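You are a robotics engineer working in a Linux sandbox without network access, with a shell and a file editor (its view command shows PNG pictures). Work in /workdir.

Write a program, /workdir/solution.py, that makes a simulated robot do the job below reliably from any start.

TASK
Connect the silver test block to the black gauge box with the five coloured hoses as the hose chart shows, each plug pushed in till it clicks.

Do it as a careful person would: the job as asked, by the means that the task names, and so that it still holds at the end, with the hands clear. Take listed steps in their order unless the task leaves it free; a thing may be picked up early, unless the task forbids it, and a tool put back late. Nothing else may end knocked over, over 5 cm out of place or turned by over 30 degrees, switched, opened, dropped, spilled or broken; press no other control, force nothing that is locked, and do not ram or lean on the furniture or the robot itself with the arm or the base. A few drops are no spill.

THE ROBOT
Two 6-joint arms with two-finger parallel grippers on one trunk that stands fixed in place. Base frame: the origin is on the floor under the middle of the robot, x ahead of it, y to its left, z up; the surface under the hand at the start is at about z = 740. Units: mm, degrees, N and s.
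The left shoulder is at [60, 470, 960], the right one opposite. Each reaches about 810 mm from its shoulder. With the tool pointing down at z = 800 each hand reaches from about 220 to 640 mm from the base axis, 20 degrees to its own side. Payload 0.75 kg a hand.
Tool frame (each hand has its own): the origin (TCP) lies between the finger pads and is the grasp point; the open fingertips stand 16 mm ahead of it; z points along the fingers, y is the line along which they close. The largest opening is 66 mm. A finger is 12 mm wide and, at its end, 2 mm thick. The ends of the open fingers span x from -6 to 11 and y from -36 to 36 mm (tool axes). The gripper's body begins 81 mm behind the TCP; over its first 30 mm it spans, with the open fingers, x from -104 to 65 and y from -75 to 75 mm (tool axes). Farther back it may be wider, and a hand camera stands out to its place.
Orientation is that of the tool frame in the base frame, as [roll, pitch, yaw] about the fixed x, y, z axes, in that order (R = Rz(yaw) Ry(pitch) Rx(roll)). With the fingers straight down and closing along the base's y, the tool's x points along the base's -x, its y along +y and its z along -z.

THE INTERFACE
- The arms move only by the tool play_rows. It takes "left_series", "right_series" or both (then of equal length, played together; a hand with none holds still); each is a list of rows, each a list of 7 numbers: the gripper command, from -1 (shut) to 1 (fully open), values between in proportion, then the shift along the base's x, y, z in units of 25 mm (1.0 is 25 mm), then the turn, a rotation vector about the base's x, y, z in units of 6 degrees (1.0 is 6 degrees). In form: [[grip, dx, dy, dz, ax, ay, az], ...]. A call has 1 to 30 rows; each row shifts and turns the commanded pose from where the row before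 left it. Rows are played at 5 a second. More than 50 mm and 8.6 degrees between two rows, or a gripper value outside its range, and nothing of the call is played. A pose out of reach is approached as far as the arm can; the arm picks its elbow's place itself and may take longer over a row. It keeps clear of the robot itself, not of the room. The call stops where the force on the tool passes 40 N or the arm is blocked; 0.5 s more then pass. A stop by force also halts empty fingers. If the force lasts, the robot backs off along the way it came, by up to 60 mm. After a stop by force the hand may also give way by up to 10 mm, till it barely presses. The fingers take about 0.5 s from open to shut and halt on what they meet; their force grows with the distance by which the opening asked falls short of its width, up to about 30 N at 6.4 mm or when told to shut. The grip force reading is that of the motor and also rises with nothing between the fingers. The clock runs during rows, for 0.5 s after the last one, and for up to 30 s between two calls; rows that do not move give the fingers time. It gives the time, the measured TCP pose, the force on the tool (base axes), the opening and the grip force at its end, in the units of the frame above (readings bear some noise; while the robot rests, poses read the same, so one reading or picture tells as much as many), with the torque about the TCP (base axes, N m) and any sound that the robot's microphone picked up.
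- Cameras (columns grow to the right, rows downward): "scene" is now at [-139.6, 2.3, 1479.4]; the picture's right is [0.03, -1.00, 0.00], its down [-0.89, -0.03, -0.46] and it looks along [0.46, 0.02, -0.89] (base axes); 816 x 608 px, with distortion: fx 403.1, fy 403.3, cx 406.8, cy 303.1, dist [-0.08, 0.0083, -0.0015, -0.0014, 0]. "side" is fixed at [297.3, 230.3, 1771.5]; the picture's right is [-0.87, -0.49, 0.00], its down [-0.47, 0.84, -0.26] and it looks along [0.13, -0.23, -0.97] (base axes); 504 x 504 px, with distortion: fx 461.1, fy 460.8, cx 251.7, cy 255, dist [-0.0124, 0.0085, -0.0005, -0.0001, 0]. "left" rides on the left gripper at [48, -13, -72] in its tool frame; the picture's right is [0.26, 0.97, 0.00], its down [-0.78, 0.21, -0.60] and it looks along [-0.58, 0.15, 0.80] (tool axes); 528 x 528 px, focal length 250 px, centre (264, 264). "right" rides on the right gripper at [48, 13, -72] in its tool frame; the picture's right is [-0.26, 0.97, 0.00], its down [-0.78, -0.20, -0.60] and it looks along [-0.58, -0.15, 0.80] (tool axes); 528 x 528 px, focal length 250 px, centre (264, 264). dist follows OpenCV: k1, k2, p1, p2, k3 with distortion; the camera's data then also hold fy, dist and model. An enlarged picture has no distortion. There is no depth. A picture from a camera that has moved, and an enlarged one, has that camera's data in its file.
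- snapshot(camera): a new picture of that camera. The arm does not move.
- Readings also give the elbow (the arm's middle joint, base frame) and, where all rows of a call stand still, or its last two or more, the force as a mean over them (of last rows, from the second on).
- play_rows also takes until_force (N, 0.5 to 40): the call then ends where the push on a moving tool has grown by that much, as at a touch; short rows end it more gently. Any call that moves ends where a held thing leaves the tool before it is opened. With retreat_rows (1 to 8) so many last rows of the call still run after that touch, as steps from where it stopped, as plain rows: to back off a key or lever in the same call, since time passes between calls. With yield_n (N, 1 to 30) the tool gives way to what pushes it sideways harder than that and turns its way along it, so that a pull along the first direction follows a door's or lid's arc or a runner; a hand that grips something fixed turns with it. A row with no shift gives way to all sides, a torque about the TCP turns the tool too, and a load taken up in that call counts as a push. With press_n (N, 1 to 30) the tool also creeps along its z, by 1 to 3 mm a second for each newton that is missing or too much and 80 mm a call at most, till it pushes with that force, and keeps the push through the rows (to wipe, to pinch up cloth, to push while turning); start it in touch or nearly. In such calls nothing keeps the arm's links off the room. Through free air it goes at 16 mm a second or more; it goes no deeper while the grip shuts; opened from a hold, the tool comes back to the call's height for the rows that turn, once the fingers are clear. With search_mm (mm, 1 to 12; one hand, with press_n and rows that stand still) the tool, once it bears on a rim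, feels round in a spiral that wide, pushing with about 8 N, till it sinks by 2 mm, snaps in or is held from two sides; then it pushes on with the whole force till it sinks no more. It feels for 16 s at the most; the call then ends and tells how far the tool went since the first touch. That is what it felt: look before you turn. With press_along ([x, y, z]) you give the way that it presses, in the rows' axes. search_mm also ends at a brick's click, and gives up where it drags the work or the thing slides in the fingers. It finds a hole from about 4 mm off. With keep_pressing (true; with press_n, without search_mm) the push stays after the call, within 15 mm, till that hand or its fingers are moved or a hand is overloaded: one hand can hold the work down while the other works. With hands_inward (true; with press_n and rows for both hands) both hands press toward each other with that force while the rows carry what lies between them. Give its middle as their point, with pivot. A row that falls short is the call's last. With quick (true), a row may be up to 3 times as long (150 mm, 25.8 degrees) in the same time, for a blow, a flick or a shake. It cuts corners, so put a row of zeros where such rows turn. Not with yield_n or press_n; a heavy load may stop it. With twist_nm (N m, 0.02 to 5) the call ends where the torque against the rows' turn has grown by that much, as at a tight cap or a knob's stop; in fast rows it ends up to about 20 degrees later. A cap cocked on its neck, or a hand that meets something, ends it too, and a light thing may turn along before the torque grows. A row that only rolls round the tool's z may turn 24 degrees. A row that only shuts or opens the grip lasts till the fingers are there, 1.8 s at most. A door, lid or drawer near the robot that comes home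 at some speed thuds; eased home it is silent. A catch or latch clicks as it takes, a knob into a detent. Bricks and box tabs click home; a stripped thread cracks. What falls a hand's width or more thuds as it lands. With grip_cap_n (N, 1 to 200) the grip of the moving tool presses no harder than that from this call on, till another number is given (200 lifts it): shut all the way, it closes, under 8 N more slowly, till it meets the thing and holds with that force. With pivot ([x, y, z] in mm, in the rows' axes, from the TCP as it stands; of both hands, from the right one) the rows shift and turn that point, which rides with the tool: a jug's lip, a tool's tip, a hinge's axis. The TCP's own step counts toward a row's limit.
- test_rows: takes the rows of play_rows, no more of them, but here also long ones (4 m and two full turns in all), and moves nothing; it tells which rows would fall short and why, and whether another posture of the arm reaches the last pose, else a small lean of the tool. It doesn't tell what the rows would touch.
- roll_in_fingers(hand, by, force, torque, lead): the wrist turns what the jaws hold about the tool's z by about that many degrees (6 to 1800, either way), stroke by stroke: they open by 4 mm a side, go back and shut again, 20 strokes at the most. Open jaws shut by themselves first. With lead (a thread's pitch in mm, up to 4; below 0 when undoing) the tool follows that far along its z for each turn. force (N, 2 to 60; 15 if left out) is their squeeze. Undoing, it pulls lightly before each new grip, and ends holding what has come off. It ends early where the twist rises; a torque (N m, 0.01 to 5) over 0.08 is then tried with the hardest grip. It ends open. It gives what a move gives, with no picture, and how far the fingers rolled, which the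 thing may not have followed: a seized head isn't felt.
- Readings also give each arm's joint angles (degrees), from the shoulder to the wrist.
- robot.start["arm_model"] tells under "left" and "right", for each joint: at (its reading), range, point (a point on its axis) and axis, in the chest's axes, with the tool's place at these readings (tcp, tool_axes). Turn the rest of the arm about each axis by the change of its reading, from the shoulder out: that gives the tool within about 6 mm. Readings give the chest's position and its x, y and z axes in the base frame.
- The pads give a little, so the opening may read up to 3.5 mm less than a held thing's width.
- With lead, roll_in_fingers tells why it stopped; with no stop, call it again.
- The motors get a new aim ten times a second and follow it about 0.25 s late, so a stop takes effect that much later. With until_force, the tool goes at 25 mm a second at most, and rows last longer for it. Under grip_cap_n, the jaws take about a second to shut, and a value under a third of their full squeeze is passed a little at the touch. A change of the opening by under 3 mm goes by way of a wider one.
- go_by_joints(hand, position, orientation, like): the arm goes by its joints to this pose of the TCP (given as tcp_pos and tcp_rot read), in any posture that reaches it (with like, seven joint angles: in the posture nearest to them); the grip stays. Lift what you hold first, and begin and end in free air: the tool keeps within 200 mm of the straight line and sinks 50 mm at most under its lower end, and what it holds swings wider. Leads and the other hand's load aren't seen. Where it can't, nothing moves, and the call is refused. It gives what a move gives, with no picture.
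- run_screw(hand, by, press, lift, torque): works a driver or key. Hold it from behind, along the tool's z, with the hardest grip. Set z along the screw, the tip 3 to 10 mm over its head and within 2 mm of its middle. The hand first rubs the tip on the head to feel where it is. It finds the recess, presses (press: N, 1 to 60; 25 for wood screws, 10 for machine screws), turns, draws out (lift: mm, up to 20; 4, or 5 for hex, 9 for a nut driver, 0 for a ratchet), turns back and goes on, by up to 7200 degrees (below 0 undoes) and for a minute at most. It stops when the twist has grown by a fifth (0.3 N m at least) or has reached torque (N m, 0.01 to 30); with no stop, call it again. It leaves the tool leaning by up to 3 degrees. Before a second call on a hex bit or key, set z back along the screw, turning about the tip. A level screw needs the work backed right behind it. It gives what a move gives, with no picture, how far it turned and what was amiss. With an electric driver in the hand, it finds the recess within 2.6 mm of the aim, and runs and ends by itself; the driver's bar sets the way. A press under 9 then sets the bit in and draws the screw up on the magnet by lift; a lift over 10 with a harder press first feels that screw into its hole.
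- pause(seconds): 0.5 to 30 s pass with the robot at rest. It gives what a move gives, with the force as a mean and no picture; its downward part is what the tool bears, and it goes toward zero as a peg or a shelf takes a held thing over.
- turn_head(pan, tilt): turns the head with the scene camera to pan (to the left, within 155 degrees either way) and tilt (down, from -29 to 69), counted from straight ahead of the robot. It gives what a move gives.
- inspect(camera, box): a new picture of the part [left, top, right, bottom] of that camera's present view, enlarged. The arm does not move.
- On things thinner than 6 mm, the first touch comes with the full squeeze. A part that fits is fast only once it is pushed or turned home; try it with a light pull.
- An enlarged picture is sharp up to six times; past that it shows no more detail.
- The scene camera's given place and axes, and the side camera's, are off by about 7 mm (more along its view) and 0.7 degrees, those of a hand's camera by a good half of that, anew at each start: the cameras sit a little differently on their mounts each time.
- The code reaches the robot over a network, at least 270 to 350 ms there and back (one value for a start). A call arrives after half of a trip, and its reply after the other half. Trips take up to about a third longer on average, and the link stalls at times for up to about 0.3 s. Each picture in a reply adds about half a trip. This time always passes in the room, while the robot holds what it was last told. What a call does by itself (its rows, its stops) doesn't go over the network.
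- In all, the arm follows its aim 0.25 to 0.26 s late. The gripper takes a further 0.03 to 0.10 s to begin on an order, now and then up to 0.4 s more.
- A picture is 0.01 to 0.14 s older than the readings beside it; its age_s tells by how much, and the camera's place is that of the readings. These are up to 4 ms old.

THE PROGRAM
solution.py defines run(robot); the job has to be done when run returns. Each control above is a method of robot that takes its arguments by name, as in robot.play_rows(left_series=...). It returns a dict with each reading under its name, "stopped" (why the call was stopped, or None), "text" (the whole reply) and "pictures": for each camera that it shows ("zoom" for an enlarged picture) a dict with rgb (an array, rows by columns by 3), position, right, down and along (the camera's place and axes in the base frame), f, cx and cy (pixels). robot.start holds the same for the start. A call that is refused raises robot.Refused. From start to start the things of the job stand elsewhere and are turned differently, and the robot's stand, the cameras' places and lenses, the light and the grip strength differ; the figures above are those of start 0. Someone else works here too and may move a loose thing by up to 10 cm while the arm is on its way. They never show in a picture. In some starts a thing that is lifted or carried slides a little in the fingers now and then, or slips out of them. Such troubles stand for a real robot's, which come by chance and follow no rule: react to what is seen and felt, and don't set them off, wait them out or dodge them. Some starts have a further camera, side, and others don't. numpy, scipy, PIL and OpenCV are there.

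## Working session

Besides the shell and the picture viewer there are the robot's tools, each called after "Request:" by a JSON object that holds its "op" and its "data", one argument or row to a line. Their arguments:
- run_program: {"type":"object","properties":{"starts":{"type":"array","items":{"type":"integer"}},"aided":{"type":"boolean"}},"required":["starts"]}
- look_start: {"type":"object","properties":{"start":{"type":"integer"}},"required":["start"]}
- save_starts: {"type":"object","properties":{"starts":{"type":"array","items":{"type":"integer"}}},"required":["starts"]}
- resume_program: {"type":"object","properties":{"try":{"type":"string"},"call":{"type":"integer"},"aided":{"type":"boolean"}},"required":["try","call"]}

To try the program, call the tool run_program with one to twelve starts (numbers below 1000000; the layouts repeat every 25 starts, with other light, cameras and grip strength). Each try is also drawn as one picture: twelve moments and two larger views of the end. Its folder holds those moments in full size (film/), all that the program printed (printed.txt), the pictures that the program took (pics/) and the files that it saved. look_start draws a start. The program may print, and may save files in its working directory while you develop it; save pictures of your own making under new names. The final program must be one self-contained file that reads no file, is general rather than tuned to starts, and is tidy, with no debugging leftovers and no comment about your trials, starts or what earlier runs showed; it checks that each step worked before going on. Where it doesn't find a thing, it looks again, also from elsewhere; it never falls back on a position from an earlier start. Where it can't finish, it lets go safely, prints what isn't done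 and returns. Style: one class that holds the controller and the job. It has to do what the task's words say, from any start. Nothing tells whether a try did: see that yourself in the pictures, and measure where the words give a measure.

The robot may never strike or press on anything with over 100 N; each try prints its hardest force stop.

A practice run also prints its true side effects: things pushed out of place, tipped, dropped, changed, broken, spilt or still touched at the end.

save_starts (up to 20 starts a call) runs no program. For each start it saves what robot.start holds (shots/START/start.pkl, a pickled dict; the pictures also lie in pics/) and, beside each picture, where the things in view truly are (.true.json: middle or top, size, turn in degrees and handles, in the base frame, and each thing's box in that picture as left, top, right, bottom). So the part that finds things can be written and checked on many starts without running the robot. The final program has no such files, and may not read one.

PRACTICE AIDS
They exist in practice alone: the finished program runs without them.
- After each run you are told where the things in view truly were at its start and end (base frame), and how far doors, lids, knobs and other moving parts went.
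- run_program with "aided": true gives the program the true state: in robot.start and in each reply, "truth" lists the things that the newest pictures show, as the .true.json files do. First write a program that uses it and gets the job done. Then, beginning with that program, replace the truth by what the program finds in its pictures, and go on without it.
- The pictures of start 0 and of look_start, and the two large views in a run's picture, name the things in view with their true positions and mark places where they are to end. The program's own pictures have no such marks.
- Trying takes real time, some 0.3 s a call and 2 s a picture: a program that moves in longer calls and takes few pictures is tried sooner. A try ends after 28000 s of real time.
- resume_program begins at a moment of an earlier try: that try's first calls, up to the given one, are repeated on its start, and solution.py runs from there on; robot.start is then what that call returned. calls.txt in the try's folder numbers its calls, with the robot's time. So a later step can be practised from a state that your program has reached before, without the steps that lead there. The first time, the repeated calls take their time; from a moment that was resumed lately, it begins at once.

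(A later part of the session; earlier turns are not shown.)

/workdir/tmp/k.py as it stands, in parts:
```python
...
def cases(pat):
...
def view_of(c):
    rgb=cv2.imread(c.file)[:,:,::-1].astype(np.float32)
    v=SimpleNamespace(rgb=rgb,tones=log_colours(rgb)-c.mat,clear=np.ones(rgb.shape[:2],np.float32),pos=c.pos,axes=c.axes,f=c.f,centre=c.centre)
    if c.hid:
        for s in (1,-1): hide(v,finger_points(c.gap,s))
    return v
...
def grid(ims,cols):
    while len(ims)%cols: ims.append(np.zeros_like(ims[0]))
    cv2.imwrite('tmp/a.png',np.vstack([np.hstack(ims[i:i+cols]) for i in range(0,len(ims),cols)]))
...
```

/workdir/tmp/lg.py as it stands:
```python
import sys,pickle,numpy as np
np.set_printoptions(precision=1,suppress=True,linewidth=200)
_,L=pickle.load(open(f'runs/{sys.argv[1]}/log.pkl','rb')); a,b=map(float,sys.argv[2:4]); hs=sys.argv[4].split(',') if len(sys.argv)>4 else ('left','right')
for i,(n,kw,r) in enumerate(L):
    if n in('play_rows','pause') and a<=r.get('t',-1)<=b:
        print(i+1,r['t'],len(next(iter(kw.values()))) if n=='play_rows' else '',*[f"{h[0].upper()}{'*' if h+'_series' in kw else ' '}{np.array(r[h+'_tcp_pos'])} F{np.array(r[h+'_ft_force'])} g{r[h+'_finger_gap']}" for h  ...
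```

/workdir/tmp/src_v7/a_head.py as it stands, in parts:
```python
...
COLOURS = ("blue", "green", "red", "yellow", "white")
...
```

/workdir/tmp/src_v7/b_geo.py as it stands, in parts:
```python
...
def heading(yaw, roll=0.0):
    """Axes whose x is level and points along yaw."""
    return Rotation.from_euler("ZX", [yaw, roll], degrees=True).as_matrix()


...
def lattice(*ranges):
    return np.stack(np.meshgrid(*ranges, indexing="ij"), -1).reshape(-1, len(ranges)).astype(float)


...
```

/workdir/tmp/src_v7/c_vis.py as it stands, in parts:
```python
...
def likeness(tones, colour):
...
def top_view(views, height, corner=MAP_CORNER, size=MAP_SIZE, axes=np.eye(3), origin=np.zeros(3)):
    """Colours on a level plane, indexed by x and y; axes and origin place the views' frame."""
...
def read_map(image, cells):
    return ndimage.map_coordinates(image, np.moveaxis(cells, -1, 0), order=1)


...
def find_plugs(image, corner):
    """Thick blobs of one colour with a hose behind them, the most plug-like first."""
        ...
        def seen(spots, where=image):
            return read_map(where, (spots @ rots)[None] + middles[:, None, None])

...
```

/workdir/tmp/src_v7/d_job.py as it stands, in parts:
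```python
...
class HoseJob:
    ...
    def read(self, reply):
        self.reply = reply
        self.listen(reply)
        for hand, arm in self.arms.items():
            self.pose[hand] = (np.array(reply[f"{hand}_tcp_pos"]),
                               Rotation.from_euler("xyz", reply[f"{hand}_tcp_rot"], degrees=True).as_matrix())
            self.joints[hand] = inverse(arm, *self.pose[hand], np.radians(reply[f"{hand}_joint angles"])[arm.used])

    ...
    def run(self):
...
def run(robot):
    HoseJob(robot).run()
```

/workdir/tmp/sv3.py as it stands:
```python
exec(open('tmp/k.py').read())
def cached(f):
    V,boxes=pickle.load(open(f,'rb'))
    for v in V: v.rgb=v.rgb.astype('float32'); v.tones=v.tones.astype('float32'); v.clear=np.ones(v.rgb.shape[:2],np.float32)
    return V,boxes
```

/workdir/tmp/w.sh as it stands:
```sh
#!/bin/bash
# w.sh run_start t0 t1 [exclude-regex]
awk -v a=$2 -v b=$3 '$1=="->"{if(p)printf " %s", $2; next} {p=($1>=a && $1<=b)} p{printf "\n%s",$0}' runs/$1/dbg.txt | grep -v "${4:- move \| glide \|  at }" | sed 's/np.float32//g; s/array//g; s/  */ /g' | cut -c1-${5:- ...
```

```bash
cd /workdir && for a in "6 21 50" "6 444 520" "19 324 352"; do set -- $a; echo "== $a"; tmp/w.sh 038_start$1 $2 $3 "zzz" 150 | grep -v "hose\|box\|order\|spot"; done; python3 tmp/sv.py 2 760 038_start6:10,443,481,558
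```

```text
== 6 21 50

 21.1 move left [491. 271. 871.] err [-1.9 1.6 -7. ] [-0.56 0.7 -0.32]
 21.1 move right [459.85 -41.92 871. ] err [ -0.85 -5.78 -12.8 ] [-0.56 -0.06 0.32]
 21.1 row 0.83 [-7.5 15.5 4. 3.3 -2.7]
 21.1 offset left [ 9.4 16.69 -0.44]
 21.1 row 0.91 [-8.5 10. 5. 2.7 -2.4]
 21.1 offset right [11.21 10.42 -0.85]
 21.1 ==== connect yellow
 28.6 move right [ 470.52 -215.64 823.5 ] err [0.48 1.14 4.9 ] [-2.22 -0.09 0.22]
 28.6 move left [503.1 309.75 823.5 ] err [-1.5 0.45 -0.3 ] [2.16 0.55 0.11]
 28.6 lying right [ 467.72 -226.32 751.16] [0.72 4.68 3.51] yaw -91.23 rel [19.81 -3.25 75.3 ] 22.78 q 0.66 o003
 28.6 lying right [ 468.46 -223.62 754.48] [1.46 7.38 6.83] yaw 88.24 rel [20.95 -2.71 71.14] -25.27 q 0.53 o004
 28.6 lying left [503.77 317.98 747.07] [-0.23 -2.02 -0.99] yaw 90.11 rel [24.31 -3.11 71.02] 26.88 q 0.73 o005
 28.6 lying left [503.77 317.44 747.28] [-0.23 -2.56 -0.78] yaw -90.05 rel [24.71 -3.16 70.61] -23.16 q 0.60 o006
 28.6 grasp right [-0.01 -0.4 -0.92] 28.00
 28.6 grasp left [ 0.13 0.33 -0.93] 22.00
 34.0 move right [ 467.98 -214.1 781.83] err [-1.68 -0.1 -1.33] [ 0.18 0.27 -0.29]
 34.0 move left [499.41 308. 778.75] err [0.09 1.2 0.45] [ 0.46 0.28 -0.02]
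 34.0 lying right [ 468.89 -225.56 750.35] [ 1.17 0.76 -0.81] yaw -91.02 rel [ 0.52 2.34 32.02] 21.96 q 0.72 o007
 34.0 lying left [502.69 320.71 746.57] [-1.08 2.73 -0.5 ] yaw 90.24 rel [ 0.15 0.91 34.78] 22.43 q 0.76 o008
 34.0 grasp right [-0.01 -0.4 -0.92] 28.00
 34.0 grasp left [ 0.13 0.33 -0.93] 22.00
 38.6 move right [ 468.95 -222.12 760.84] err [ 0.55 6.92 13.86] [ 0.64 -0.93 0.31]
 38.6 move left [501.21 318.01 757.69] err [-0.21 -0.41 0.31] [-0.41 -0.33 0.06]
 38.6 lying right [ 469.36 -225.85 750.01] [ 0.47 -0.29 -0.33] yaw -90.99 rel [-1.04 -1.22 26.67] 21.25 q 0.68 o009
 38.6 lying left [503.64 322.04 746.2 ] [ 0.95 1.33 -0.37] yaw 90.30 rel [ 0.06 -0.75 12.68] 21.67 q 0.74 o010
 38.6 grasp right [-0.01 -0.4 -0.92] 28.00
 42.4 move right [ 469.42 -222.38 760.5 ] err [ 1.58 6.78 13.2 ] [ 1. -1.77 0.33]
 42.4 lying right [ 469.44 -225.64 749.93] [ 0.08 0.21 -0.08] yaw -90.96 rel [-1.45 -2.83 25.89] 20.91 q 0.68 o011
 42.4 grasp right [-0.01 -0.4 -0.92] 28.00
 44.9 STOPPED stopped in row 2 (right hand): the force on the tool passed its limit at 40 N (the readings are from after the stop); the commanded pose
 44.9 lying right [ 468.9 -225.49 749.76] [-0.54 0.15 -0.17] yaw -90.96 rel [ 0.98 -2.01 11.01] 22.16 q 0.70 o012
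== 6 444 520

451.2 move right [ 260. -142.23 823.5 ] err [-0.3 -2.57 -7.9 ] [-1.8 0.18 0.22]
451.2 move left [260. 381.98 823.5 ] err [-1.1 2.12 -1. ] [0.95 0.64 0.03]
451.2 lying right [ 235.7 -159.97 750.79] [1.7 7.03 2.7 ] yaw -86.83 rel [ 14.24 -24.13 64.69] 24.68 q 0.66 o093
451.2 lying right [ 235.75 -159.73 750.99] [1.75 7.27 2.89] yaw 93.00 rel [ 14.37 -24.08 64.41] -25.03 q 0.50 o094
451.2 lying left [228.02 385.88 746.42] [ 0.02 -1.12 -1.6 ] yaw 94.81 rel [25.99 29.59 71.95] 24.64 q 0.62 o095
451.2 lying left [228.03 385.86 746.44] [ 0.03 -1.14 -1.58] yaw -85.13 rel [26.01 29.58 71.92] -24.77 q 0.49 o096
451.2 test_rows: right hand would fall short: row 1 (row 1: the arm would meet the robot's body; short by 24.0 mm and 1.0 degrees; no clear posture re
451.2 test_rows: right hand would fall short: row 1 (row 1: the arm would meet the robot's body; short by 15.0 mm and 2.0 degrees; no clear posture re
451.2 test_rows: right hand would fall short: row 1 (row 1: the arm would meet the robot's body; short by 4.0 mm and 1.0 degrees; no clear posture rea
451.2 grasp right [-0.29 -0.44 -0.85] 22.00
451.2 test_rows: left hand would fall short: row 1 (row 1: the arm would meet the robot's body; short by 29.0 mm and 1.0 degrees; no clear posture rea
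451.2 test_rows: left hand would fall short: row 1 (row 1: the arm would meet the robot's body; short by 20.0 mm and 2.0 degrees; no clear posture rea
451.2 test_rows: left hand would fall short: row 1 (row 1: the arm would meet the robot's body; short by 8.0 mm and 1.0 degrees; no clear posture reac
451.2 grasp left [-0.35 0.32 -0.88] 22.00
458.5 move right [ 245.32 -146.29 782.63] err [-1.12 -1.41 1.07] [-0.03 0.36 -0.55]
458.5 move left [239.57 376.23 778.79] err [-0.57 1.37 -1.29] [-0.26 0.17 0.31]
458.5 lying right [ 234.62 -158.61 750.27] [-1.08 1.36 -0.53] yaw -86.84 rel [ 4.6 1.92 36.59] 24.50 q 0.74 o097
458.5 lying left [227.95 388.65 747.06] [-0.07 2.76 0.64] yaw 95.04 rel [-0.35 -0.69 34.4 ] 20.65 q 0.58 o098
458.5 test_rows: right hand would fall short: row 1 (row 1: the arm would meet the robot's body; short by 14.0 mm and 8.0 degrees; no clear posture re
458.5 test_rows: right hand would fall short: row 1 (row 1: the arm would meet the robot's body; short by 7.0 mm and 3.0 degrees; no clear posture rea
458.5 grasp right [-0.2 -0.43 -0.88] 28.00
458.5 test_rows: left hand would fall short: row 1 (row 1: the arm would meet the robot's body; short by 14.0 mm and 9.0 degrees; no clear posture rea
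458.5 test_rows: left hand would fall short: row 1 (row 1: the arm would meet the robot's body; short by 9.0 mm and 4.0 degrees; no clear posture reac
458.5 grasp left [-0.26 0.35 -0.9 ] 28.00
464.2 move right [ 236.94 -154.82 763.31] err [ 0.76 -1.08 0.49] [ 0.17 -0.09 0.29]
464.2 move left [230.78 385.79 760.02] err [ 0.52 -0.99 0.88] [ 0.08 -0.19 0.02]
464.2 lying right [ 234.88 -158.25 749.54] [ 0.26 0.36 -0.72] yaw -86.69 rel [ 3.05 0.12 14.49] 23.76 q 0.71 o099
464.2 lying left [227.98 389.85 747.12] [0.03 1.21 0.06] yaw 95.11 rel [ 0.33 -0.58 14.96] 22.53 q 0.64 o100
471.4 STOPPED stopped in row 6 (left hand): the held thing left the tool; the commanded pose is now the measured one
471.4 held right [ 3.28 -0.4 14.9 ] pitch 23.61 yaw -0.25 q 0.63 gap 14.70 o101
471.4 EMPTY left 0.00
474.2 move right [ 236.6 -155.6 769.4] err [-1.2 -1.9 -3. ] [-0.2 -0.03 -0.3 ]
474.2 move left [230.5 385.1 766.5] err [ 4.7 -1.1 4.5] [-0.4 -1.03 -0.09]
474.2 MISSED ['left']
475.3 STOPPED stopped in row 1 (left hand): the force on the tool passed its limit at 49 N (the readings are from after the stop); the commanded pose 
477.4 move right [ 246.3 -134.6 813.89] err [ 1.1 0.6 -1.89] [-0.43 0.11 -0.18]
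477.4 move left [247.25 367.26 818.87] err [ 1.05 -1.66 1.03] [-0.41 -0.56 0.48]
481.2 move left [300 470 980] err [ 0.6 -2.1 -1.1] [-0.78 0.35 0. ]
481.2 move right [ 300 -470 980] err [-2.4 4.3 7.9] [ 1.41 0.71 -0.01]
481.2 ==== connect green
488.7 move right [ 260. -140.23 823.5 ] err [ 0.7 -4.87 -8.5 ] [-1.3 0.45 -0.01]
488.7 move left [260. 380.98 823.5 ] err [-1. 2.92 -0.1 ] [ 0.84 0.81 -0.19]
488.7 lying right [ 235.95 -158.74 749.75] [1.95 5.26 1.66] yaw -85.14 rel [ 14.6 -24.94 64.91] 24.11 q 0.64 o102
488.7 lying right [ 236.7 -156.23 752.45] [2.7 7.77 4.35] yaw 94.21 rel [ 15.71 -24.22 61.4 ] -26.22 q 0.49 o103
488.7 lying left [225.98 387.59 744.95] [-3.02 -0.41 -3.08] yaw 94.98 rel [25. 31.25 75.1 ] 24.07 q 0.55 o104
488.7 lying left [228.6 382.32 752.24] [-0.4 -5.68 4.21] yaw -83.96 rel [27.19 29.2 66.22] -29.02 q 0.40 o105
488.7 test_rows: right hand would fall short: row 1 (row 1: the arm would meet the robot's body; short by 27.0 mm and 2.0 degrees; no clear posture re
488.7 test_rows: right hand would fall short: row 1 (row 1: the arm would meet the robot's body; short by 18.0 mm and 2.0 degrees; no clear posture re
488.7 test_rows: right hand would fall short: row 1 (row 1: the arm would meet the robot's body; short by 8.0 mm and 2.0 degrees; no clear posture rea
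488.7 grasp right [-0.27 -0.45 -0.85] 22.00
488.7 test_rows: left hand would fall short: row 1 (row 1: the arm would meet the robot's body; short by 31.0 mm and 1.0 degrees; no clear posture rea
488.7 test_rows: left hand would fall short: row 1 (row 1: the arm would meet the robot's body; short by 22.0 mm and 2.0 degrees; no clear posture rea
488.7 test_rows: left hand would fall short: row 1 (row 1: the arm would meet the robot's body; short by 13.0 mm and 2.0 degrees; no clear posture rea
488.7 grasp left [-0.35 0.33 -0.88] 22.00
496.0 move right [ 245.18 -144.81 781.6 ] err [-1.38 -0.29 0.4 ] [ 0.06 0.11 -0.4 ]
496.0 move left [237.55 377.75 777.28] err [-0.25 -0.55 0.02] [0.16 0.01 0.35]
496.0 lying right [ 234.92 -157.41 749.06] [-1.03 1.32 -0.69] yaw -85.19 rel [ 3.28 1.82 36.32] 24.53 q 0.76 o106
496.0 lying left [226.19 390.39 746.11] [0.2 2.8 1.16] yaw 95.42 rel [-1.43 -0.96 35.65] 21.56 q 0.61 o107
496.0 test_rows: right hand would fall short: row 1 (row 1: the arm would meet the robot's body; short by 14.0 mm and 8.0 degrees; no clear posture re
496.0 test_rows: right hand would fall short: row 1 (row 1: the arm would meet the robot's body; short by 8.0 mm and 3.0 degrees; no clear posture rea
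496.0 grasp right [-0.18 -0.43 -0.88] 28.00
496.0 test_rows: left hand would fall short: row 1 (row 1: the arm would meet the robot's body; short by 16.0 mm and 10.0 degrees; no clear posture re
496.0 test_rows: left hand would fall short: row 1 (row 1: the arm would meet the robot's body; short by 11.0 mm and 4.0 degrees; no clear posture rea
496.0 test_rows: left hand would fall short: row 1 (row 1: the arm would meet the robot's body; short by 4.0 mm and 1.0 degrees; no clear posture reac
496.0 grasp left [-0.35 0.33 -0.88] 22.00
502.1 move right [ 237.13 -153.57 762.1 ] err [ 1.87 -0.03 0.7 ] [-0.07 -0.13 0.45]
502.1 move left [230.09 387.67 759.14] err [ 0.31 -1.67 1.56] [-0.14 -0.32 -0.01]
502.1 lying right [ 235.04 -157.19 748.41] [ 0.11 0.23 -0.65] yaw -85.06 rel [ 2.81 -1.29 14.91] 23.96 q 0.70 o108
502.1 lying left [226.71 391.72 746.04] [ 0.53 1.33 -0.07] yaw 95.47 rel [ 0.08 -1.45 16.02] 21.81 q 0.68 o109
509.1 move right [ 237.81 -138.36 809.31] err [ 0.69 0.86 -0.21] [-0.04 0.18 -0.48]
509.1 move left [232.03 371.47 806.17] err [0.87 1.23 0.63] [ 0.1 -0. 0.1]
509.1 held right [ 2.66 -0.65 16.34] pitch 23.76 yaw -0.84 q 0.67 gap 14.10 o110
509.1 held left [ 0.44 0.55 16.73] pitch 21.81 yaw 0.80 q 0.74 gap 14.10 o111
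513.5 STOPPED stopped in row 9 (left hand): the held thing left the tool; the commanded pose is now the measured one
517.4 move left [280.83 352.64 962.88] err [ -2.53 1.46 -10.28] [0.66 1.2 0.33]
== 19 324 352

324.5 move left [300 470 980] err [ 3.2 -5.1 13.9] [ 0.36 -0.92 0.3 ]
324.5 move right [ 300 -470 980] err [ 1.5 6.3 12.7] [-0.07 -0.92 -0.5 ]
324.5 ==== connect yellow
332.3 move left [424.13 294.79 823.5 ] err [-4.13 4.41 -7.5 ] [ 1.31 0.51 -0.19]
332.3 move right [ 452.48 -197.72 823.5 ] err [-3.28 -5.38 -9. ] [-1.4 0.46 -0.09]
332.3 lying left [409.38 299.46 746.04] [-1.62 0.46 -3.09] yaw 73.20 rel [29.32 9.75 63.71] 26.93 q 0.74 o054
332.3 lying left [409.34 298.74 746.67] [-1.66 -0.26 -2.47] yaw -107.72 rel [29.73 9.67 62.85] -23.86 q 0.59 o055
332.3 lying right [ 470.03 -214.23 748.26] [ 0.03 1.77 -1.18] yaw -65.71 rel [15.64 20.8 63.77] 19.96 q 0.63 o056
332.3 lying right [ 469.97 -213.81 748.69] [-0.03 2.19 -0.75] yaw 114.70 rel [15.86 20.73 63.2 ] -19.84 q 0.48 o057
332.3 lying right [ 470.56 -221.08 741.3 ] [ 0.56 -5.08 -8.13] yaw -78.26 rel [12.13 21.41 72.87] 21.59 q 0.24 o058
332.3 grasp left [ 0.09 0.3 -0.95] 28.00
332.3 grasp right [ 0.43 -0.23 -0.87] 22.00
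337.8 move left [406.71 290.61 777.73] err [ 0.19 -1.91 -0.83] [-0.2 0.36 0.49]
337.8 move right [ 455.96 -207.39 780.35] err [-2.36 4.59 2.65] [0.83 0.27 0.3 ]
337.8 lying left [413.97 302.08 744.96] [ 4.59 2.61 -1.08] yaw 73.41 rel [-4.33 -3.5 34.54] 21.13 q 0.76 o059
337.8 lying right [ 465.03 -208.48 748.91] [-5.01 5.76 0.66] yaw -64.27 rel [ 3.82 -4.24 36.01] 22.10 q 0.68 o060
337.8 grasp left [ 0.09 0.31 -0.95] 28.00
337.8 grasp right [ 0.44 -0.22 -0.87] 22.00
342.4 move left [413.24 299.62 755.71] err [-1.04 0.08 0.89] [-0.25 -0.12 -0.67]
342.4 move right [ 460.5 -206.99 761.86] err [-4.9 1.39 2.24] [ 0.01 0.25 -0.71]
342.4 lying left [415.52 304.04 745.43] [1.55 1.96 0.47] yaw 73.54 rel [-1.36 -1.85 11.93] 21.61 q 0.84 o061
342.4 lying right [ 464.86 -208.54 748.07] [-0.17 -0.06 -0.84] yaw -64.23 rel [ 0.59 0.19 18.16] 22.47 q 0.67 o062
342.4 grasp right [ 0.44 -0.21 -0.87] 22.00
345.9 move right [ 460.35 -207.1 761.01] err [-3.45 2.3 -0.31] [ 0.16 0.07 -0.15]
345.9 lying right [ 465.84 -208.07 747.35] [ 0.98 0.47 -0.72] yaw -63.92 rel [-0.9 0.65 16.13] 22.03 q 0.67 o063
345.9 grasp right [ 0.44 -0.21 -0.87] 22.00
348.7 STOPPED stopped in row 3 (right hand): the force on the tool passed its limit at 40 N (the readings are from after the stop); the commanded pose
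348.7 lying right [ 465.53 -207.9 747.09] [-0.31 0.17 -0.26] yaw -63.98 rel [-1.02 0.08 16.49] 21.94 q 0.70 o064
```

View /workdir/tmp/a.png

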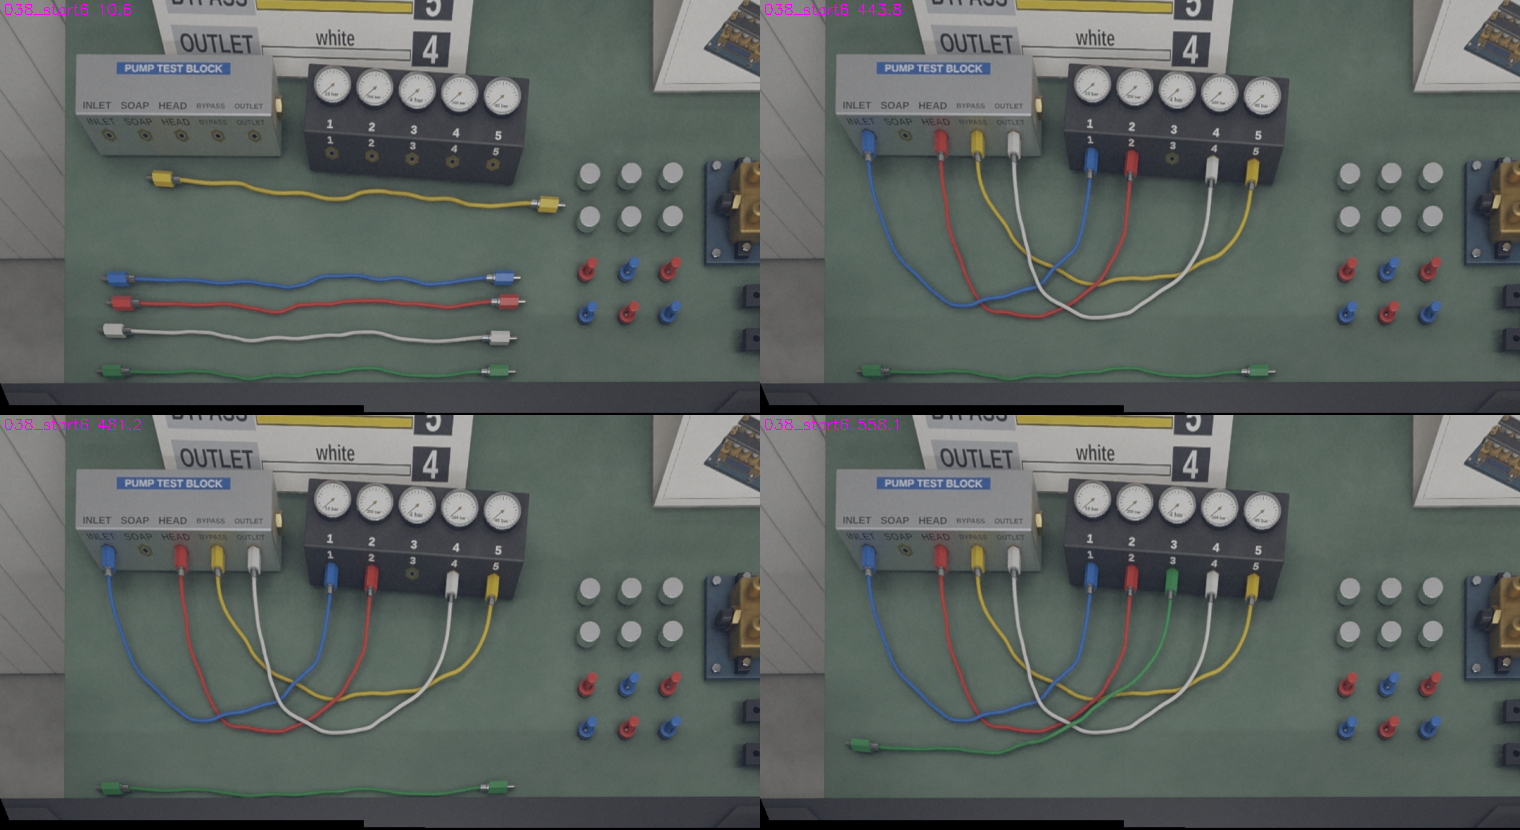

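```bash
cd /workdir && cat > tmp/g9.py <<'E'
import re,glob,sys,numpy as np
rows=[]
for f in sorted(glob.glob('runs/027_*/dbg.txt')+glob.glob('runs/03[4-9]_*/dbg.txt')+glob.glob('runs/04*/dbg.txt')):
    cur={};col=None;crowd=set()
    def flush():
        for h,c in cur.items():
            if 'z' in c or c.get('out')=='EMPTY': rows.append((f.split('/')[1],c['t'],col,h,c['lean'],c.get('z',np.nan),c.get('pitch',np.nan),c.get('gap',0),h in crowd,c.get('out','?'),c.get('pitch2',np.nan),c.get('z2',np.nan)))
    for l in open(f):
        w=l.replace('[',' ').replace(']',' ').split()
        if len(w)<2: continue
        if w[1]=='====': flush();cur={};col=w[3];crowd=set()
        elif w[1]=='CROWDED': crowd.add(w[2])
        elif w[1]=='grasp': 
            z=np.array(w[3:6],float); cur[w[2]]=dict(t=float(w[0]),ax=z,lean=np.nan)
        elif w[1]=='lying' and w[2] in cur:
            y=np.radians(float(w[w.index('yaw')+1])); cur[w[2]]['lean']=abs(np.degrees(np.arcsin(cur[w[2]]['ax']@[-np.sin(y),np.cos(y),0])))
        elif w[1]=='held' and w[2] in cur:
            c=cur[w[2]]
            if 'z' not in c: c.update(z=float(w[5]),pitch=float(w[7]),gap=float(w[-1]))
            c.update(z2=float(w[5]),pitch2=float(w[7]))
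        elif w[1] in('EMPTY','BADHOLD') and w[2] in cur: cur[w[2]]['out']=w[1]+('0' if 'z' not in cur[w[2]] else '')
        elif w[1]=='STOPPED' and 'left the tool' in l:
            h='left' if '(left hand)' in l else 'right'
            if h in cur: cur[h]['out']='SLIP'; cur[h].setdefault('z',np.nan)
        elif w[1]=='RESULT' and w[3] in cur: cur[w[3]]['out']=cur[w[3]].get('out','')+('+' if 'click True' in l else 'x')
    flush()
print(len(rows))
import collections
for lo,hi in ((0,11),(11,13),(13,14.5),(14.5,15.5),(15.5,20)):
    print(lo,hi,collections.Counter(r[9] for r in rows if lo<=r[5]<hi))
for r in rows:
    if r[4]>11 or r[8] or r[9] not in('+','?'): print(*[('%.1f'%x if isinstance(x,float) else x) for x in r])
E
python3 tmp/g9.py; python3 tmp/lg.py 038_start6 33 48 right; python3 tmp/lg.py 038_start19 337 350 right
```

```text
17 34.0 6 R*[ 466.3 -214.2  780.5] F[1.4 1.1 3.7] g28.1  
22 38.6 6 R*[ 469.5 -215.2  774.7] F[-2.   4.7 19.6] g26.5  
26 42.4 5 R*[ 471.  -215.6  773.7] F[-16.3  -3.6  29.2] g25.9  
29 44.9 5 R*[ 470.7 -223.7  760.5] F[ 9.2  5.8 -4.8] g28.1 stopped in row 2 (right hand): the 
31 47.0 2 R*[ 469.6 -222.4  761.3] F[ 0.  -0.4 -1.5] g28.1  
208 337.8 8 R*[ 453.6 -202.8  783. ] F[-0.8  8.1  1.6] g26.6  
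213 342.4 7 R*[ 455.6 -205.6  764.1] F[-27.8  -9.8  18.7] g19.0  
217 345.9 3 R*[ 456.9 -204.8  760.7] F[-22.4  -0.6  21.2] g19.4  
220 348.7 3 R*[ 456.9 -204.   761.1] F[-3.   1.3  5.8] g20.1 stopped in row 3 (right hand): the Traceback (most recent call last):
  File "/workdir/tmp/g9.py", line 14, in <module>
    z=np.array(w[3:6],float); cur[w[2]]=dict(t=float(w[0]),ax=z,lean=np.nan)
ValueError: could not convert string to float: '22.0,'
```

```bash
cd /workdir && sed -i "s/elif w\[1\]=='grasp': /elif w[1]=='grasp' and '(' not in l: /" tmp/g9.py && sed -i "s/glob.glob('runs\/027_\*\/dbg.txt')+//" tmp/g9.py && python3 tmp/g9.py
```

```text
155
0 11 Counter({'+': 32, '?': 5, 'BADHOLD': 1})
11 13 Counter({'+': 56, '?': 3, 'x+': 2, 'BADHOLD': 2})
13 14.5 Counter({'+': 17, '?': 3})
14.5 15.5 Counter({'?': 7, '+': 6, 'x+': 1})
15.5 20 Counter({'+': 7, 'SLIP': 4, '?': 3, 'BADHOLD': 1, 'x+': 1})
034_start4 136.8 yellow right 12.6 13.9 21.8 15.7 False + 21.7 13.9
034_start8 139.7 yellow right 13.2 21.1 26.3 13.7 False BADHOLD 26.3 21.1
035_start19 82.3 yellow left 22.0 16.8 22.8 14.1 False ? 22.8 16.8
035_start19 82.3 yellow right 7.4 19.9 17.0 14.4 False BADHOLD 17.0 19.9
035_start4 32.5 yellow left 0.1 14.7 21.8 14.0 True ? 21.8 14.7
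035_start44 77.6 yellow left 17.8 17.3 21.9 14.0 False SLIP 21.9 17.3
035_start69 79.8 yellow left 21.3 16.4 19.9 14.1 False ? 19.9 16.4
035_start69 79.8 yellow right 12.8 15.8 17.7 14.1 False SLIP 17.7 15.8
036_start19 35.4 yellow left 13.1 15.6 21.5 16.0 False ? 21.5 15.6
036_start44 35.2 yellow left 12.8 16.2 21.7 15.4 False SLIP 21.7 16.2
036_start69 34.8 yellow left 13.2 14.6 22.1 16.0 False ? 22.1 14.6
037_start19 35.7 yellow left 13.1 14.6 22.1 15.6 False ? 22.1 14.6
037_start29 31.8 yellow left 0.1 13.1 21.8 14.1 True ? 21.8 13.1
037_start44 35.5 yellow left 13.3 15.3 22.0 15.6 False ? 22.0 15.3
037_start69 35.1 yellow left 13.2 15.0 22.1 15.7 False ? 22.1 15.0
038_start10 364.9 white left 18.6 21.5 25.0 14.9 False BADHOLD 25.0 21.5
038_start10 407.4 blue right 0.0 15.4 23.3 16.0 False x+ 19.1 16.8
038_start10 533.6 white left 18.5 15.7 21.8 14.3 False x+ 21.6 15.7
038_start12 148.6 white right 0.0 11.7 21.4 13.9 False x+ 21.3 11.6
038_start12 500.4 green right 18.4 16.8 21.4 14.1 False + 21.5 16.6
038_start12 489.8 green left 12.8 14.1 22.2 15.4 False + 21.6 15.6
038_start13 33.4 white left 0.3 9.1 20.0 14.0 False BADHOLD 20.0 9.1
038_start13 33.4 white right 0.1 13.3 21.9 14.0 True ? 21.9 13.3
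038_start13 71.9 yellow right 0.2 11.3 22.0 14.0 False BADHOLD 13.7 11.5
038_start13 226.9 white right 0.1 12.2 22.1 16.0 True + 22.2 12.1
038_start13 486.4 blue right 1.6 13.7 27.3 14.0 True + 23.5 13.7
038_start13 486.4 blue left 0.5 14.6 21.4 14.0 True + 21.3 14.6
038_start13 592.7 red left 0.3 13.2 21.3 16.0 True + 21.2 13.2
038_start13 592.7 red right 16.8 12.8 16.1 14.0 True + 16.3 12.7
038_start13 707.9 green left 13.0 14.2 22.2 14.8 False + 21.4 14.7
038_start14 384.6 green right 12.6 14.9 21.3 14.0 False + 20.4 14.8
038_start14 495.0 red left 0.1 15.5 21.8 16.0 True + 21.8 15.5
038_start14 495.0 red right 1.3 11.1 22.3 16.0 True + 22.3 11.1
038_start17 451.0 green right 13.0 12.6 22.4 14.0 False + 22.5 12.5
038_start17 451.0 green left 12.9 13.3 21.4 13.8 False + 21.4 13.3
038_start18 141.8 red left 0.1 12.7 -0.0 14.3 False BADHOLD -0.0 12.7
038_start18 278.2 red right 0.0 nan nan 0 False SLIP nan nan
038_start18 312.6 red left 0.2 14.1 23.7 16.0 True + 23.6 14.1
038_start19 35.4 yellow left 13.1 14.7 22.1 15.6 False ? 22.1 14.7
038_start19 345.9 yellow right 17.7 16.6 21.9 14.1 False + 21.3 16.7
038_start3 33.8 yellow left 17.5 14.7 22.0 15.1 False + 21.9 14.6
038_start3 346.3 green right 13.2 15.2 21.0 15.5 False + 21.1 15.1
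038_start4 32.5 yellow left 0.1 14.0 21.8 14.0 True ? 21.8 14.0
038_start4 137.5 yellow right 0.0 11.8 19.8 14.0 False x+ 17.8 11.6
038_start4 265.6 blue right 12.7 15.5 25.7 15.4 False + 25.6 15.4
038_start4 475.5 white right 0.3 13.9 21.6 14.0 True + 21.4 13.9
038_start50 32.6 red left 0.4 14.7 21.6 14.2 True + 17.1 14.9
038_start6 458.5 green right 13.0 14.9 23.6 14.7 False ? 23.6 14.9
038_start6 458.5 green left 13.2 nan nan 0 False EMPTY nan nan
038_start6 496.0 green right 12.5 16.3 23.8 14.1 False + 23.9 16.2
038_start6 496.0 green left 18.5 16.7 21.8 14.1 False SLIP 21.8 16.7
038_start8 561.5 green left 18.4 15.7 22.0 15.6 False + 22.1 15.7
038_start8 561.5 green right 13.0 13.3 22.2 15.2 False + 22.2 13.3
```

```bash
cd /workdir && cat tmp/k.py; cat tmp/sv6.py; cat tmp/ed.py; ls tmp/sc | tr '\n' ' ' | cut -c1-900
```

```text
import sys,glob,pickle,time
def note(*a): pass
def keep(*a): pass
for f in ('a_head','b_geo','c_vis'): exec(open(f'src/{f}.py').read())
np.set_printoptions(precision=2,suppress=True,linewidth=200)
cv2.setNumThreads(1)
def cases(pat):
    out=[]
    for d in sorted(glob.glob(f'runs/{pat}')):
        Z=sorted(glob.glob(d+'/pics/*_zoom.png'),key=lambda p:int(p.split('/')[-1].split('_')[0]))
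        try: K=pickle.load(open(d+'/kept.pkl','rb'))
        except Exception: continue
        for n,t,gaps,mats,pos,axes,f,centre,hid,args in K:
            hand='left' if pos[1]<0 else 'right'
            if n>=len(Z): continue
            out.append(SimpleNamespace(run=d[5:],t=t,file=Z[n],hand=hand,gap=gaps[hand],mat=mats[hand],pos=pos,axes=axes,f=f,centre=centre,hid=hid,args=args,colour=args[0],held=gaps[hand]<20))
    return out
def view_of(c):
    rgb=cv2.imread(c.file)[:,:,::-1].astype(np.float32)
    v=SimpleNamespace(rgb=rgb,tones=log_colours(rgb)-c.mat,clear=np.ones(rgb.shape[:2],np.float32),pos=c.pos,axes=c.axes,f=c.f,centre=c.centre)
    if c.hid:
        for s in (1,-1): hide(v,finger_points(c.gap,s))
    return v
def overlay(v,found,txt='',size=380,base=None):
    im=np.clip(255*(v.rgb/255)**0.7,0,255).astype('uint8') if base is None else base
    im=np.ascontiguousarray(im)
    c=project(v,found.pos); r=22*v.f/((found.pos-v.pos)@v.axes[:,2]); s=size/(2*r)
    M=np.array([[s,0,size/2-s*c[0]],[0,s,size/2-s*c[1]]]); im=cv2.warpAffine(im,M,(size,size),flags=cv2.INTER_LINEAR)
    for u,w in zip(project(v,found.points@found.axes.T+found.pos),found.support):
        cv2.circle(im,tuple(np.round((M@np.r_[u,1])*8).astype(int).tolist()),7,(255,0,255) if w>0.25 else (0,255,255),-1,cv2.LINE_AA,3)
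    cv2.putText(im,txt,(2,12),0,0.42,(255,255,0)); return im[:,:,::-1]
def grid(ims,cols):
    while len(ims)%cols: ims.append(np.zeros_like(ims[0]))
    cv2.imwrite('tmp/a.png',np.vstack([np.hstack(ims[i:i+cols]) for i in range(0,len(ims),cols)]))
def pitch(f): return np.degrees(np.arcsin(f.axes[2,0]))
exec(open('tmp/sv3.py').read())
exec(open('src/d_job.py').read())
LOG=[]
def note(*a): LOG.append(a)
st=pickle.load(open('shots/0/start.pkl','rb'))
def job_of(f):
    V,b=cached(f); j=HoseJob.__new__(HoseJob); j.boxes=b; j.bench=map_bench(V,b); T=top_view(V,SOCKET_Z)
    j.arms={h:make_arm(st['arm_model'][h],np.array(st['chest position'])) for h in HANDS}
    j.offset={h:np.zeros(3) for h in HANDS}; j.setbacks=dict.fromkeys(COLOURS,0); j.held={}
    j.latched={(c,h) for c in COLOURS for h in HANDS if j.in_socket(T,c,h)}
    return j,V
if __name__=='__main__':
  for f in sorted(glob.glob('tmp/sc/'+sys.argv[1]))[int(sys.argv[2])::int(sys.argv[3])]:
    j,V=job_of(f); H={c:j.find_hose(c) for c in COLOURS if j.open_ends(c)}; H={c:h for c,h in H.items() if h}
    if not H: continue
    j.next_hose(H); line=f[11:-4]
    for c,h in H.items():
        line+=f' | {c[0]}{length_of(h.course):.0f}'+''.join('<'+u[0] for u in h.under if u in H)+''.join(f' {e[0].upper()}'+('?' if e not in h.plugs else ''.join('<'+u[0] for u in h.plugs[e].under)) for e in j.open_ends(c) if e not in h.plugs or h.plugs[e].under)
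    print(line,' => ',''.join(c[0] for c in LOG[-1][1]),'%.1f'%sum(LOG[-1][2]),flush=True)
def sub(path, old, new):
    s=open(path).read(); assert s.count(old)==1,(old,s.count(old)); open(path,'w').write(s.replace(old,new))
def cut(path, start, end, new):
    s=open(path).read(); i=s.index(start); j=s.index(end,i); open(path,'w').write(s[:i]+new+s[j:])
H,G,V,J,D='src/a_head.py','src/b_geo.py','src/c_vis.py','src/d_job.py','src/dev.py'
024_start0_0011.pkl 024_start0_0142.pkl 024_start0_0246.pkl 024_start0_0330.pkl 024_start0_0430.pkl 024_start0_0527.pkl 024_start10_0010.pkl 024_start10_0181.pkl 024_start10_0277.pkl 024_start11_0010.pkl 024_start11_0104.pkl 024_start11_0211.pkl 024_start11_0309.pkl 024_start11_0404.pkl 024_start1_0013.pkl 024_start1_0115.pkl 024_start1_0212.pkl 024_start1_0310.pkl 024_start1_0413.pkl 024_start2_0011.pkl 024_start2_0110.pkl 024_start2_0233.pkl 024_start2_0343.pkl 024_start2_0442.pkl 024_start2_0503.pkl 024_start3_0011.pkl 024_start3_0111.pkl 024_start3_0207.pkl 024_start3_0308.pkl 024_start3_0399.pkl 024_start4_0010.pkl 024_start4_0119.pkl 024_start4_0134.pkl 024_start4_0265.pkl 024_start4_0368.pkl 024_start4_0390.pkl 024_start4_0458.pkl 024_start4_0499.pkl 024_start5_0010.pkl 024_start5_0108.pkl 024_start5_0202.pkl 024_start5_0300.pkl 024_start5_0399.pkl 024_start6_0011.pkl 024_start6_0
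```

```bash
cd /workdir && cat > tmp/c9.py <<'E'
# hover views: neighbour clearance beside the plug from the hand view
exec(open('tmp/k.py').read())
import re
ims=[];seen=set()
for c in cases(sys.argv[1]):
    if c.held or c.args[1][2]<55 or (c.run,c.t,c.hand) in seen: continue
    seen.add((c.run,c.t,c.hand))
    v=view_of(c); colour,pos,axes=c.args[:3]
    # plane through guess, plug frame
    tones=top_view([v],0,np.array([-60,-60]),(120,120),axes.T,-axes.T@pos)
    pl=[p for p in find_plugs(likeness(tones,colour),np.array([-60,-60])) if np.hypot(*p.pos[:2])<10]
    if not pl: continue
    p=pl[0]
    low=top_view([v],-4,np.array([-60,-60]),(120,120),axes.T,-axes.T@pos)
    G=lattice(range(-12,9,2),range(-26,27)); W=G@heading(p.yaw)[:2,:2].T+p.pos[:2]+60
    res={}
    for o in COLOURS:
        if o==colour: continue
        for nm,T in (('a',tones),):
            L=read_map(likeness(T,o),W)
            a=np.sort(abs(G[L>0.5,1])); 
            if len(a)>8: res[o]=(a[8],len(a))
    if res:
        print(c.run,c.t,c.hand,colour,res,flush=True)
        v2=SimpleNamespace(**vars(v)); v2.tones=v.rgb
        im=top_view([v2],0,np.array([-60,-60]),(120,120),axes.T,-axes.T@pos); im=np.clip(255*(im/255)**0.7,0,255).astype('uint8')[:,:,::-1]
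        im=cv2.resize(im,(200,200)); cv2.putText(im,f'{c.run[9:]} {c.t} '+' '.join(f'{k[0]}{x[0]:.0f}' for k,x in res.items()),(2,12),0,0.4,(255,0,255)); ims.append(im)
grid(ims,8)
E
python3 tmp/c9.py '038_*'
```

```text
038_start10 327.8 right blue {'yellow': (np.float64(2.0), 91)}
038_start10 395.1 right blue {'yellow': (np.float64(11.0), 76)}
038_start12 135.4 right white {'red': (np.float64(22.0), 50)}
038_start12 271.1 left red {'green': (np.float64(17.0), 56)}
038_start13 27.9 right white {'red': (np.float64(12.0), 55)}
038_start13 221.8 right white {'red': (np.float64(10.0), 25)}
038_start13 372.4 right red {'white': (np.float64(9.0), 104)}
038_start13 405.6 right red {'white': (np.float64(8.0), 131)}
038_start13 472.8 right blue {'yellow': (np.float64(3.0), 95)}
038_start13 472.8 left blue {'red': (np.float64(14.0), 110), 'white': (np.float64(26.0), 9)}
038_start13 586.3 left red {'white': (np.float64(12.0), 124)}
038_start13 586.3 right red {'green': (np.float64(13.0), 24), 'white': (np.float64(12.0), 24)}
038_start14 26.9 left white {'blue': (np.float64(25.0), 17)}
038_start14 481.5 left red {'blue': (np.float64(12.0), 61)}
038_start14 481.5 right red {'blue': (np.float64(13.0), 132)}
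038_start17 134.8 left red {'blue': (np.float64(24.0), 18)}
038_start18 173.3 right white {'green': (np.float64(12.0), 66)}
038_start18 307.3 left red {'blue': (np.float64(11.0), 50)}
038_start19 122.9 right red {'white': (np.float64(3.0), 9)}
038_start19 443.0 right blue {'yellow': (np.float64(6.0), 84)}
038_start19 482.4 right blue {'yellow': (np.float64(13.0), 62)}
038_start3 529.1 right blue {'yellow': (np.float64(12.0), 71)}
038_start3 546.9 right blue {'yellow': (np.float64(10.0), 72)}
038_start3 603.5 right blue {'white': (np.float64(18.0), 71)}
038_start4 28.5 left yellow {'red': (np.float64(9.0), 45)}
038_start4 132.6 right yellow {'white': (np.float64(26.0), 15)}
038_start4 260.4 right blue {'yellow': (np.float64(17.0), 30)}
038_start4 364.3 left red {'blue': (np.float64(17.0), 33)}
038_start4 466.2 right white {'green': (np.float64(14.0), 57)}
038_start50 27.4 left red {'blue': (np.float64(12.0), 55)}
038_start50 128.3 right blue {'yellow': (np.float64(21.0), 50)}
038_start50 422.5 right green {'white': (np.float64(26.0), 10)}
038_start8 143.6 right yellow {'red': (np.float64(22.0), 44), 'white': (np.float64(22.0), 41)}
```

View /workdir/tmp/a.png

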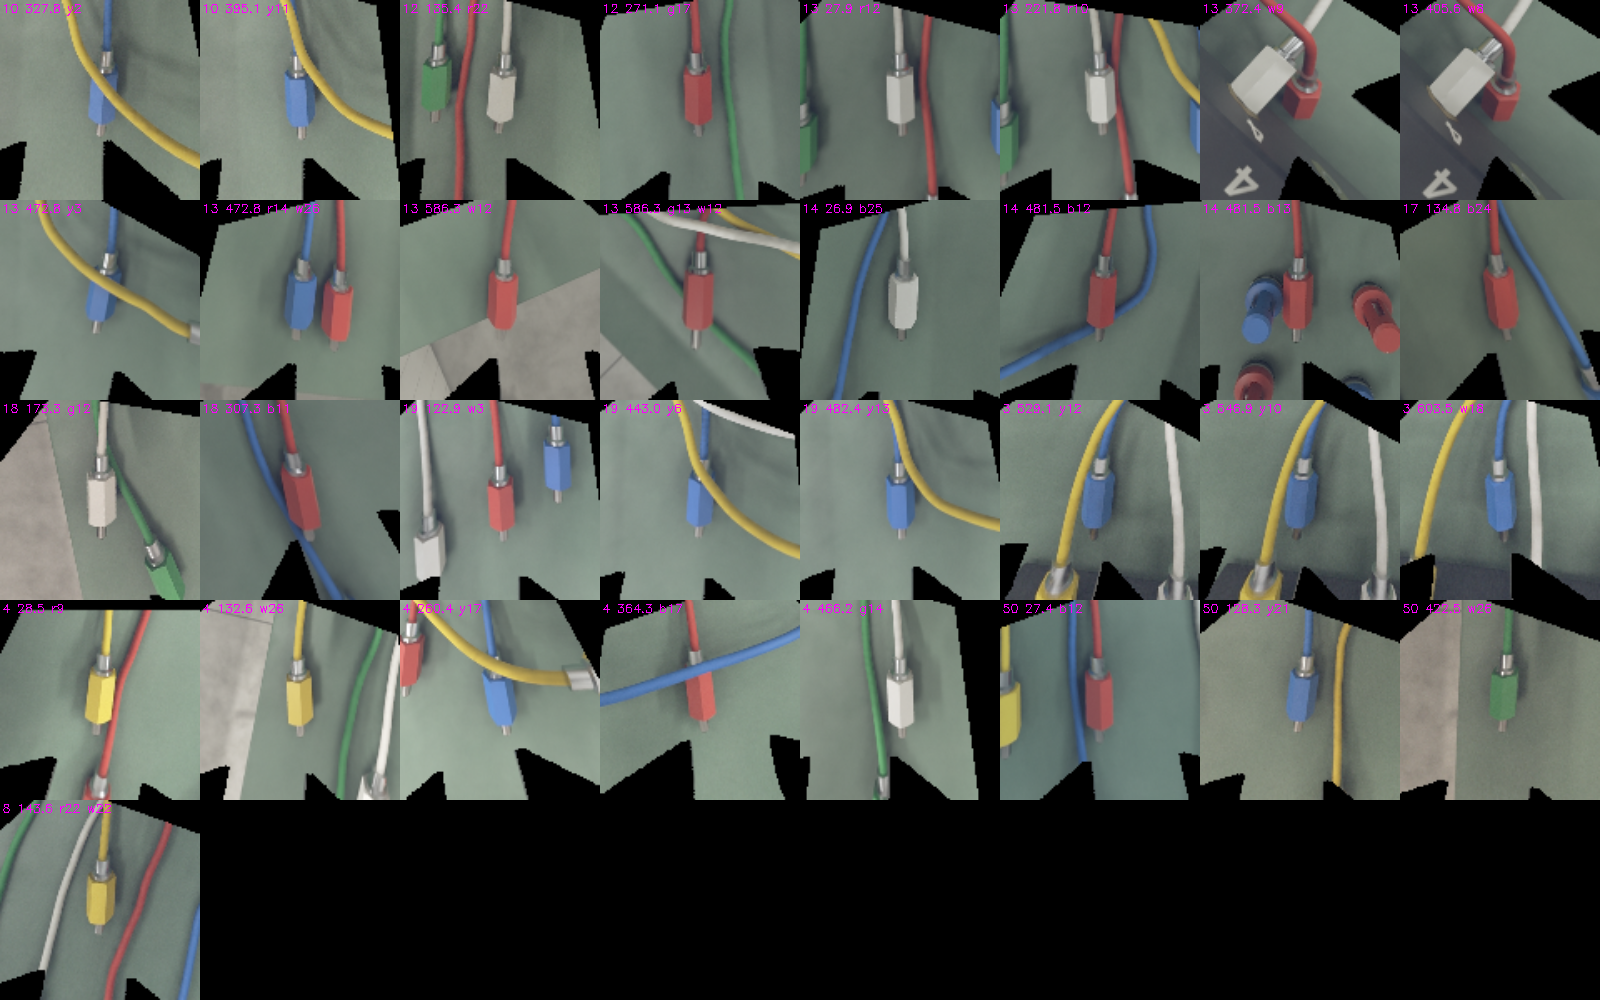

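```bash
cd /workdir && python3 tmp/sv.py 3 560 038_start13:10,150,213,318,357,423,464,577,689 038_start3:440,480,521,557,595,800 && for s in 13 3; do grep -h "LAY\|FETCH\|FUMB\|took" runs/038_start$s/dbg.txt | cut -c1-120; done
```

```text
135.3 LAY right [ 395.78 -149.42  748.5 ] -80 0.00
318.1 FETCH right red [ 416.  -221.6] 90.87 18.68
348.8 took 0.00 [-3.2, 0.7, 15.2] [5.92 5.31 1.53]
348.8 FUMBLED
423.0 FETCH right red [ 414.  -214.4] 99.89 22.00
449.6 took 3.60 [-1.3, -0.7, 0.7] [3.16 5.52 0.25]
449.6 LAY right [ 278.4  -141.02  748.5 ] -80 99.89
440.5 FETCH right blue [352. -98.] 86.39 22.00
466.9 took 3.60 [1.1, 1.4, 0.4] [ 0.74 -1.29 -0.64]
466.9 LAY right [ 329.24 -140.84  748.5 ] -80 86.39
479.9 FETCH right blue [294. -56.] 160.31 21.00
508.0 took 2.90 [-6.5, -11.0, 2.5] [-0.07  1.84 -0.24]
508.0 LAY right [316.4  -78.04 748.5 ] -80 160.31
557.2 FETCH right blue [302. -78.] 159.90 21.19
582.6 took 3.20 [-2.2, -3.8, 1.0] [-0.24 -1.12 -0.64]
582.6 LAY right [316.47 -68.44 748.5 ] -80 159.90
```

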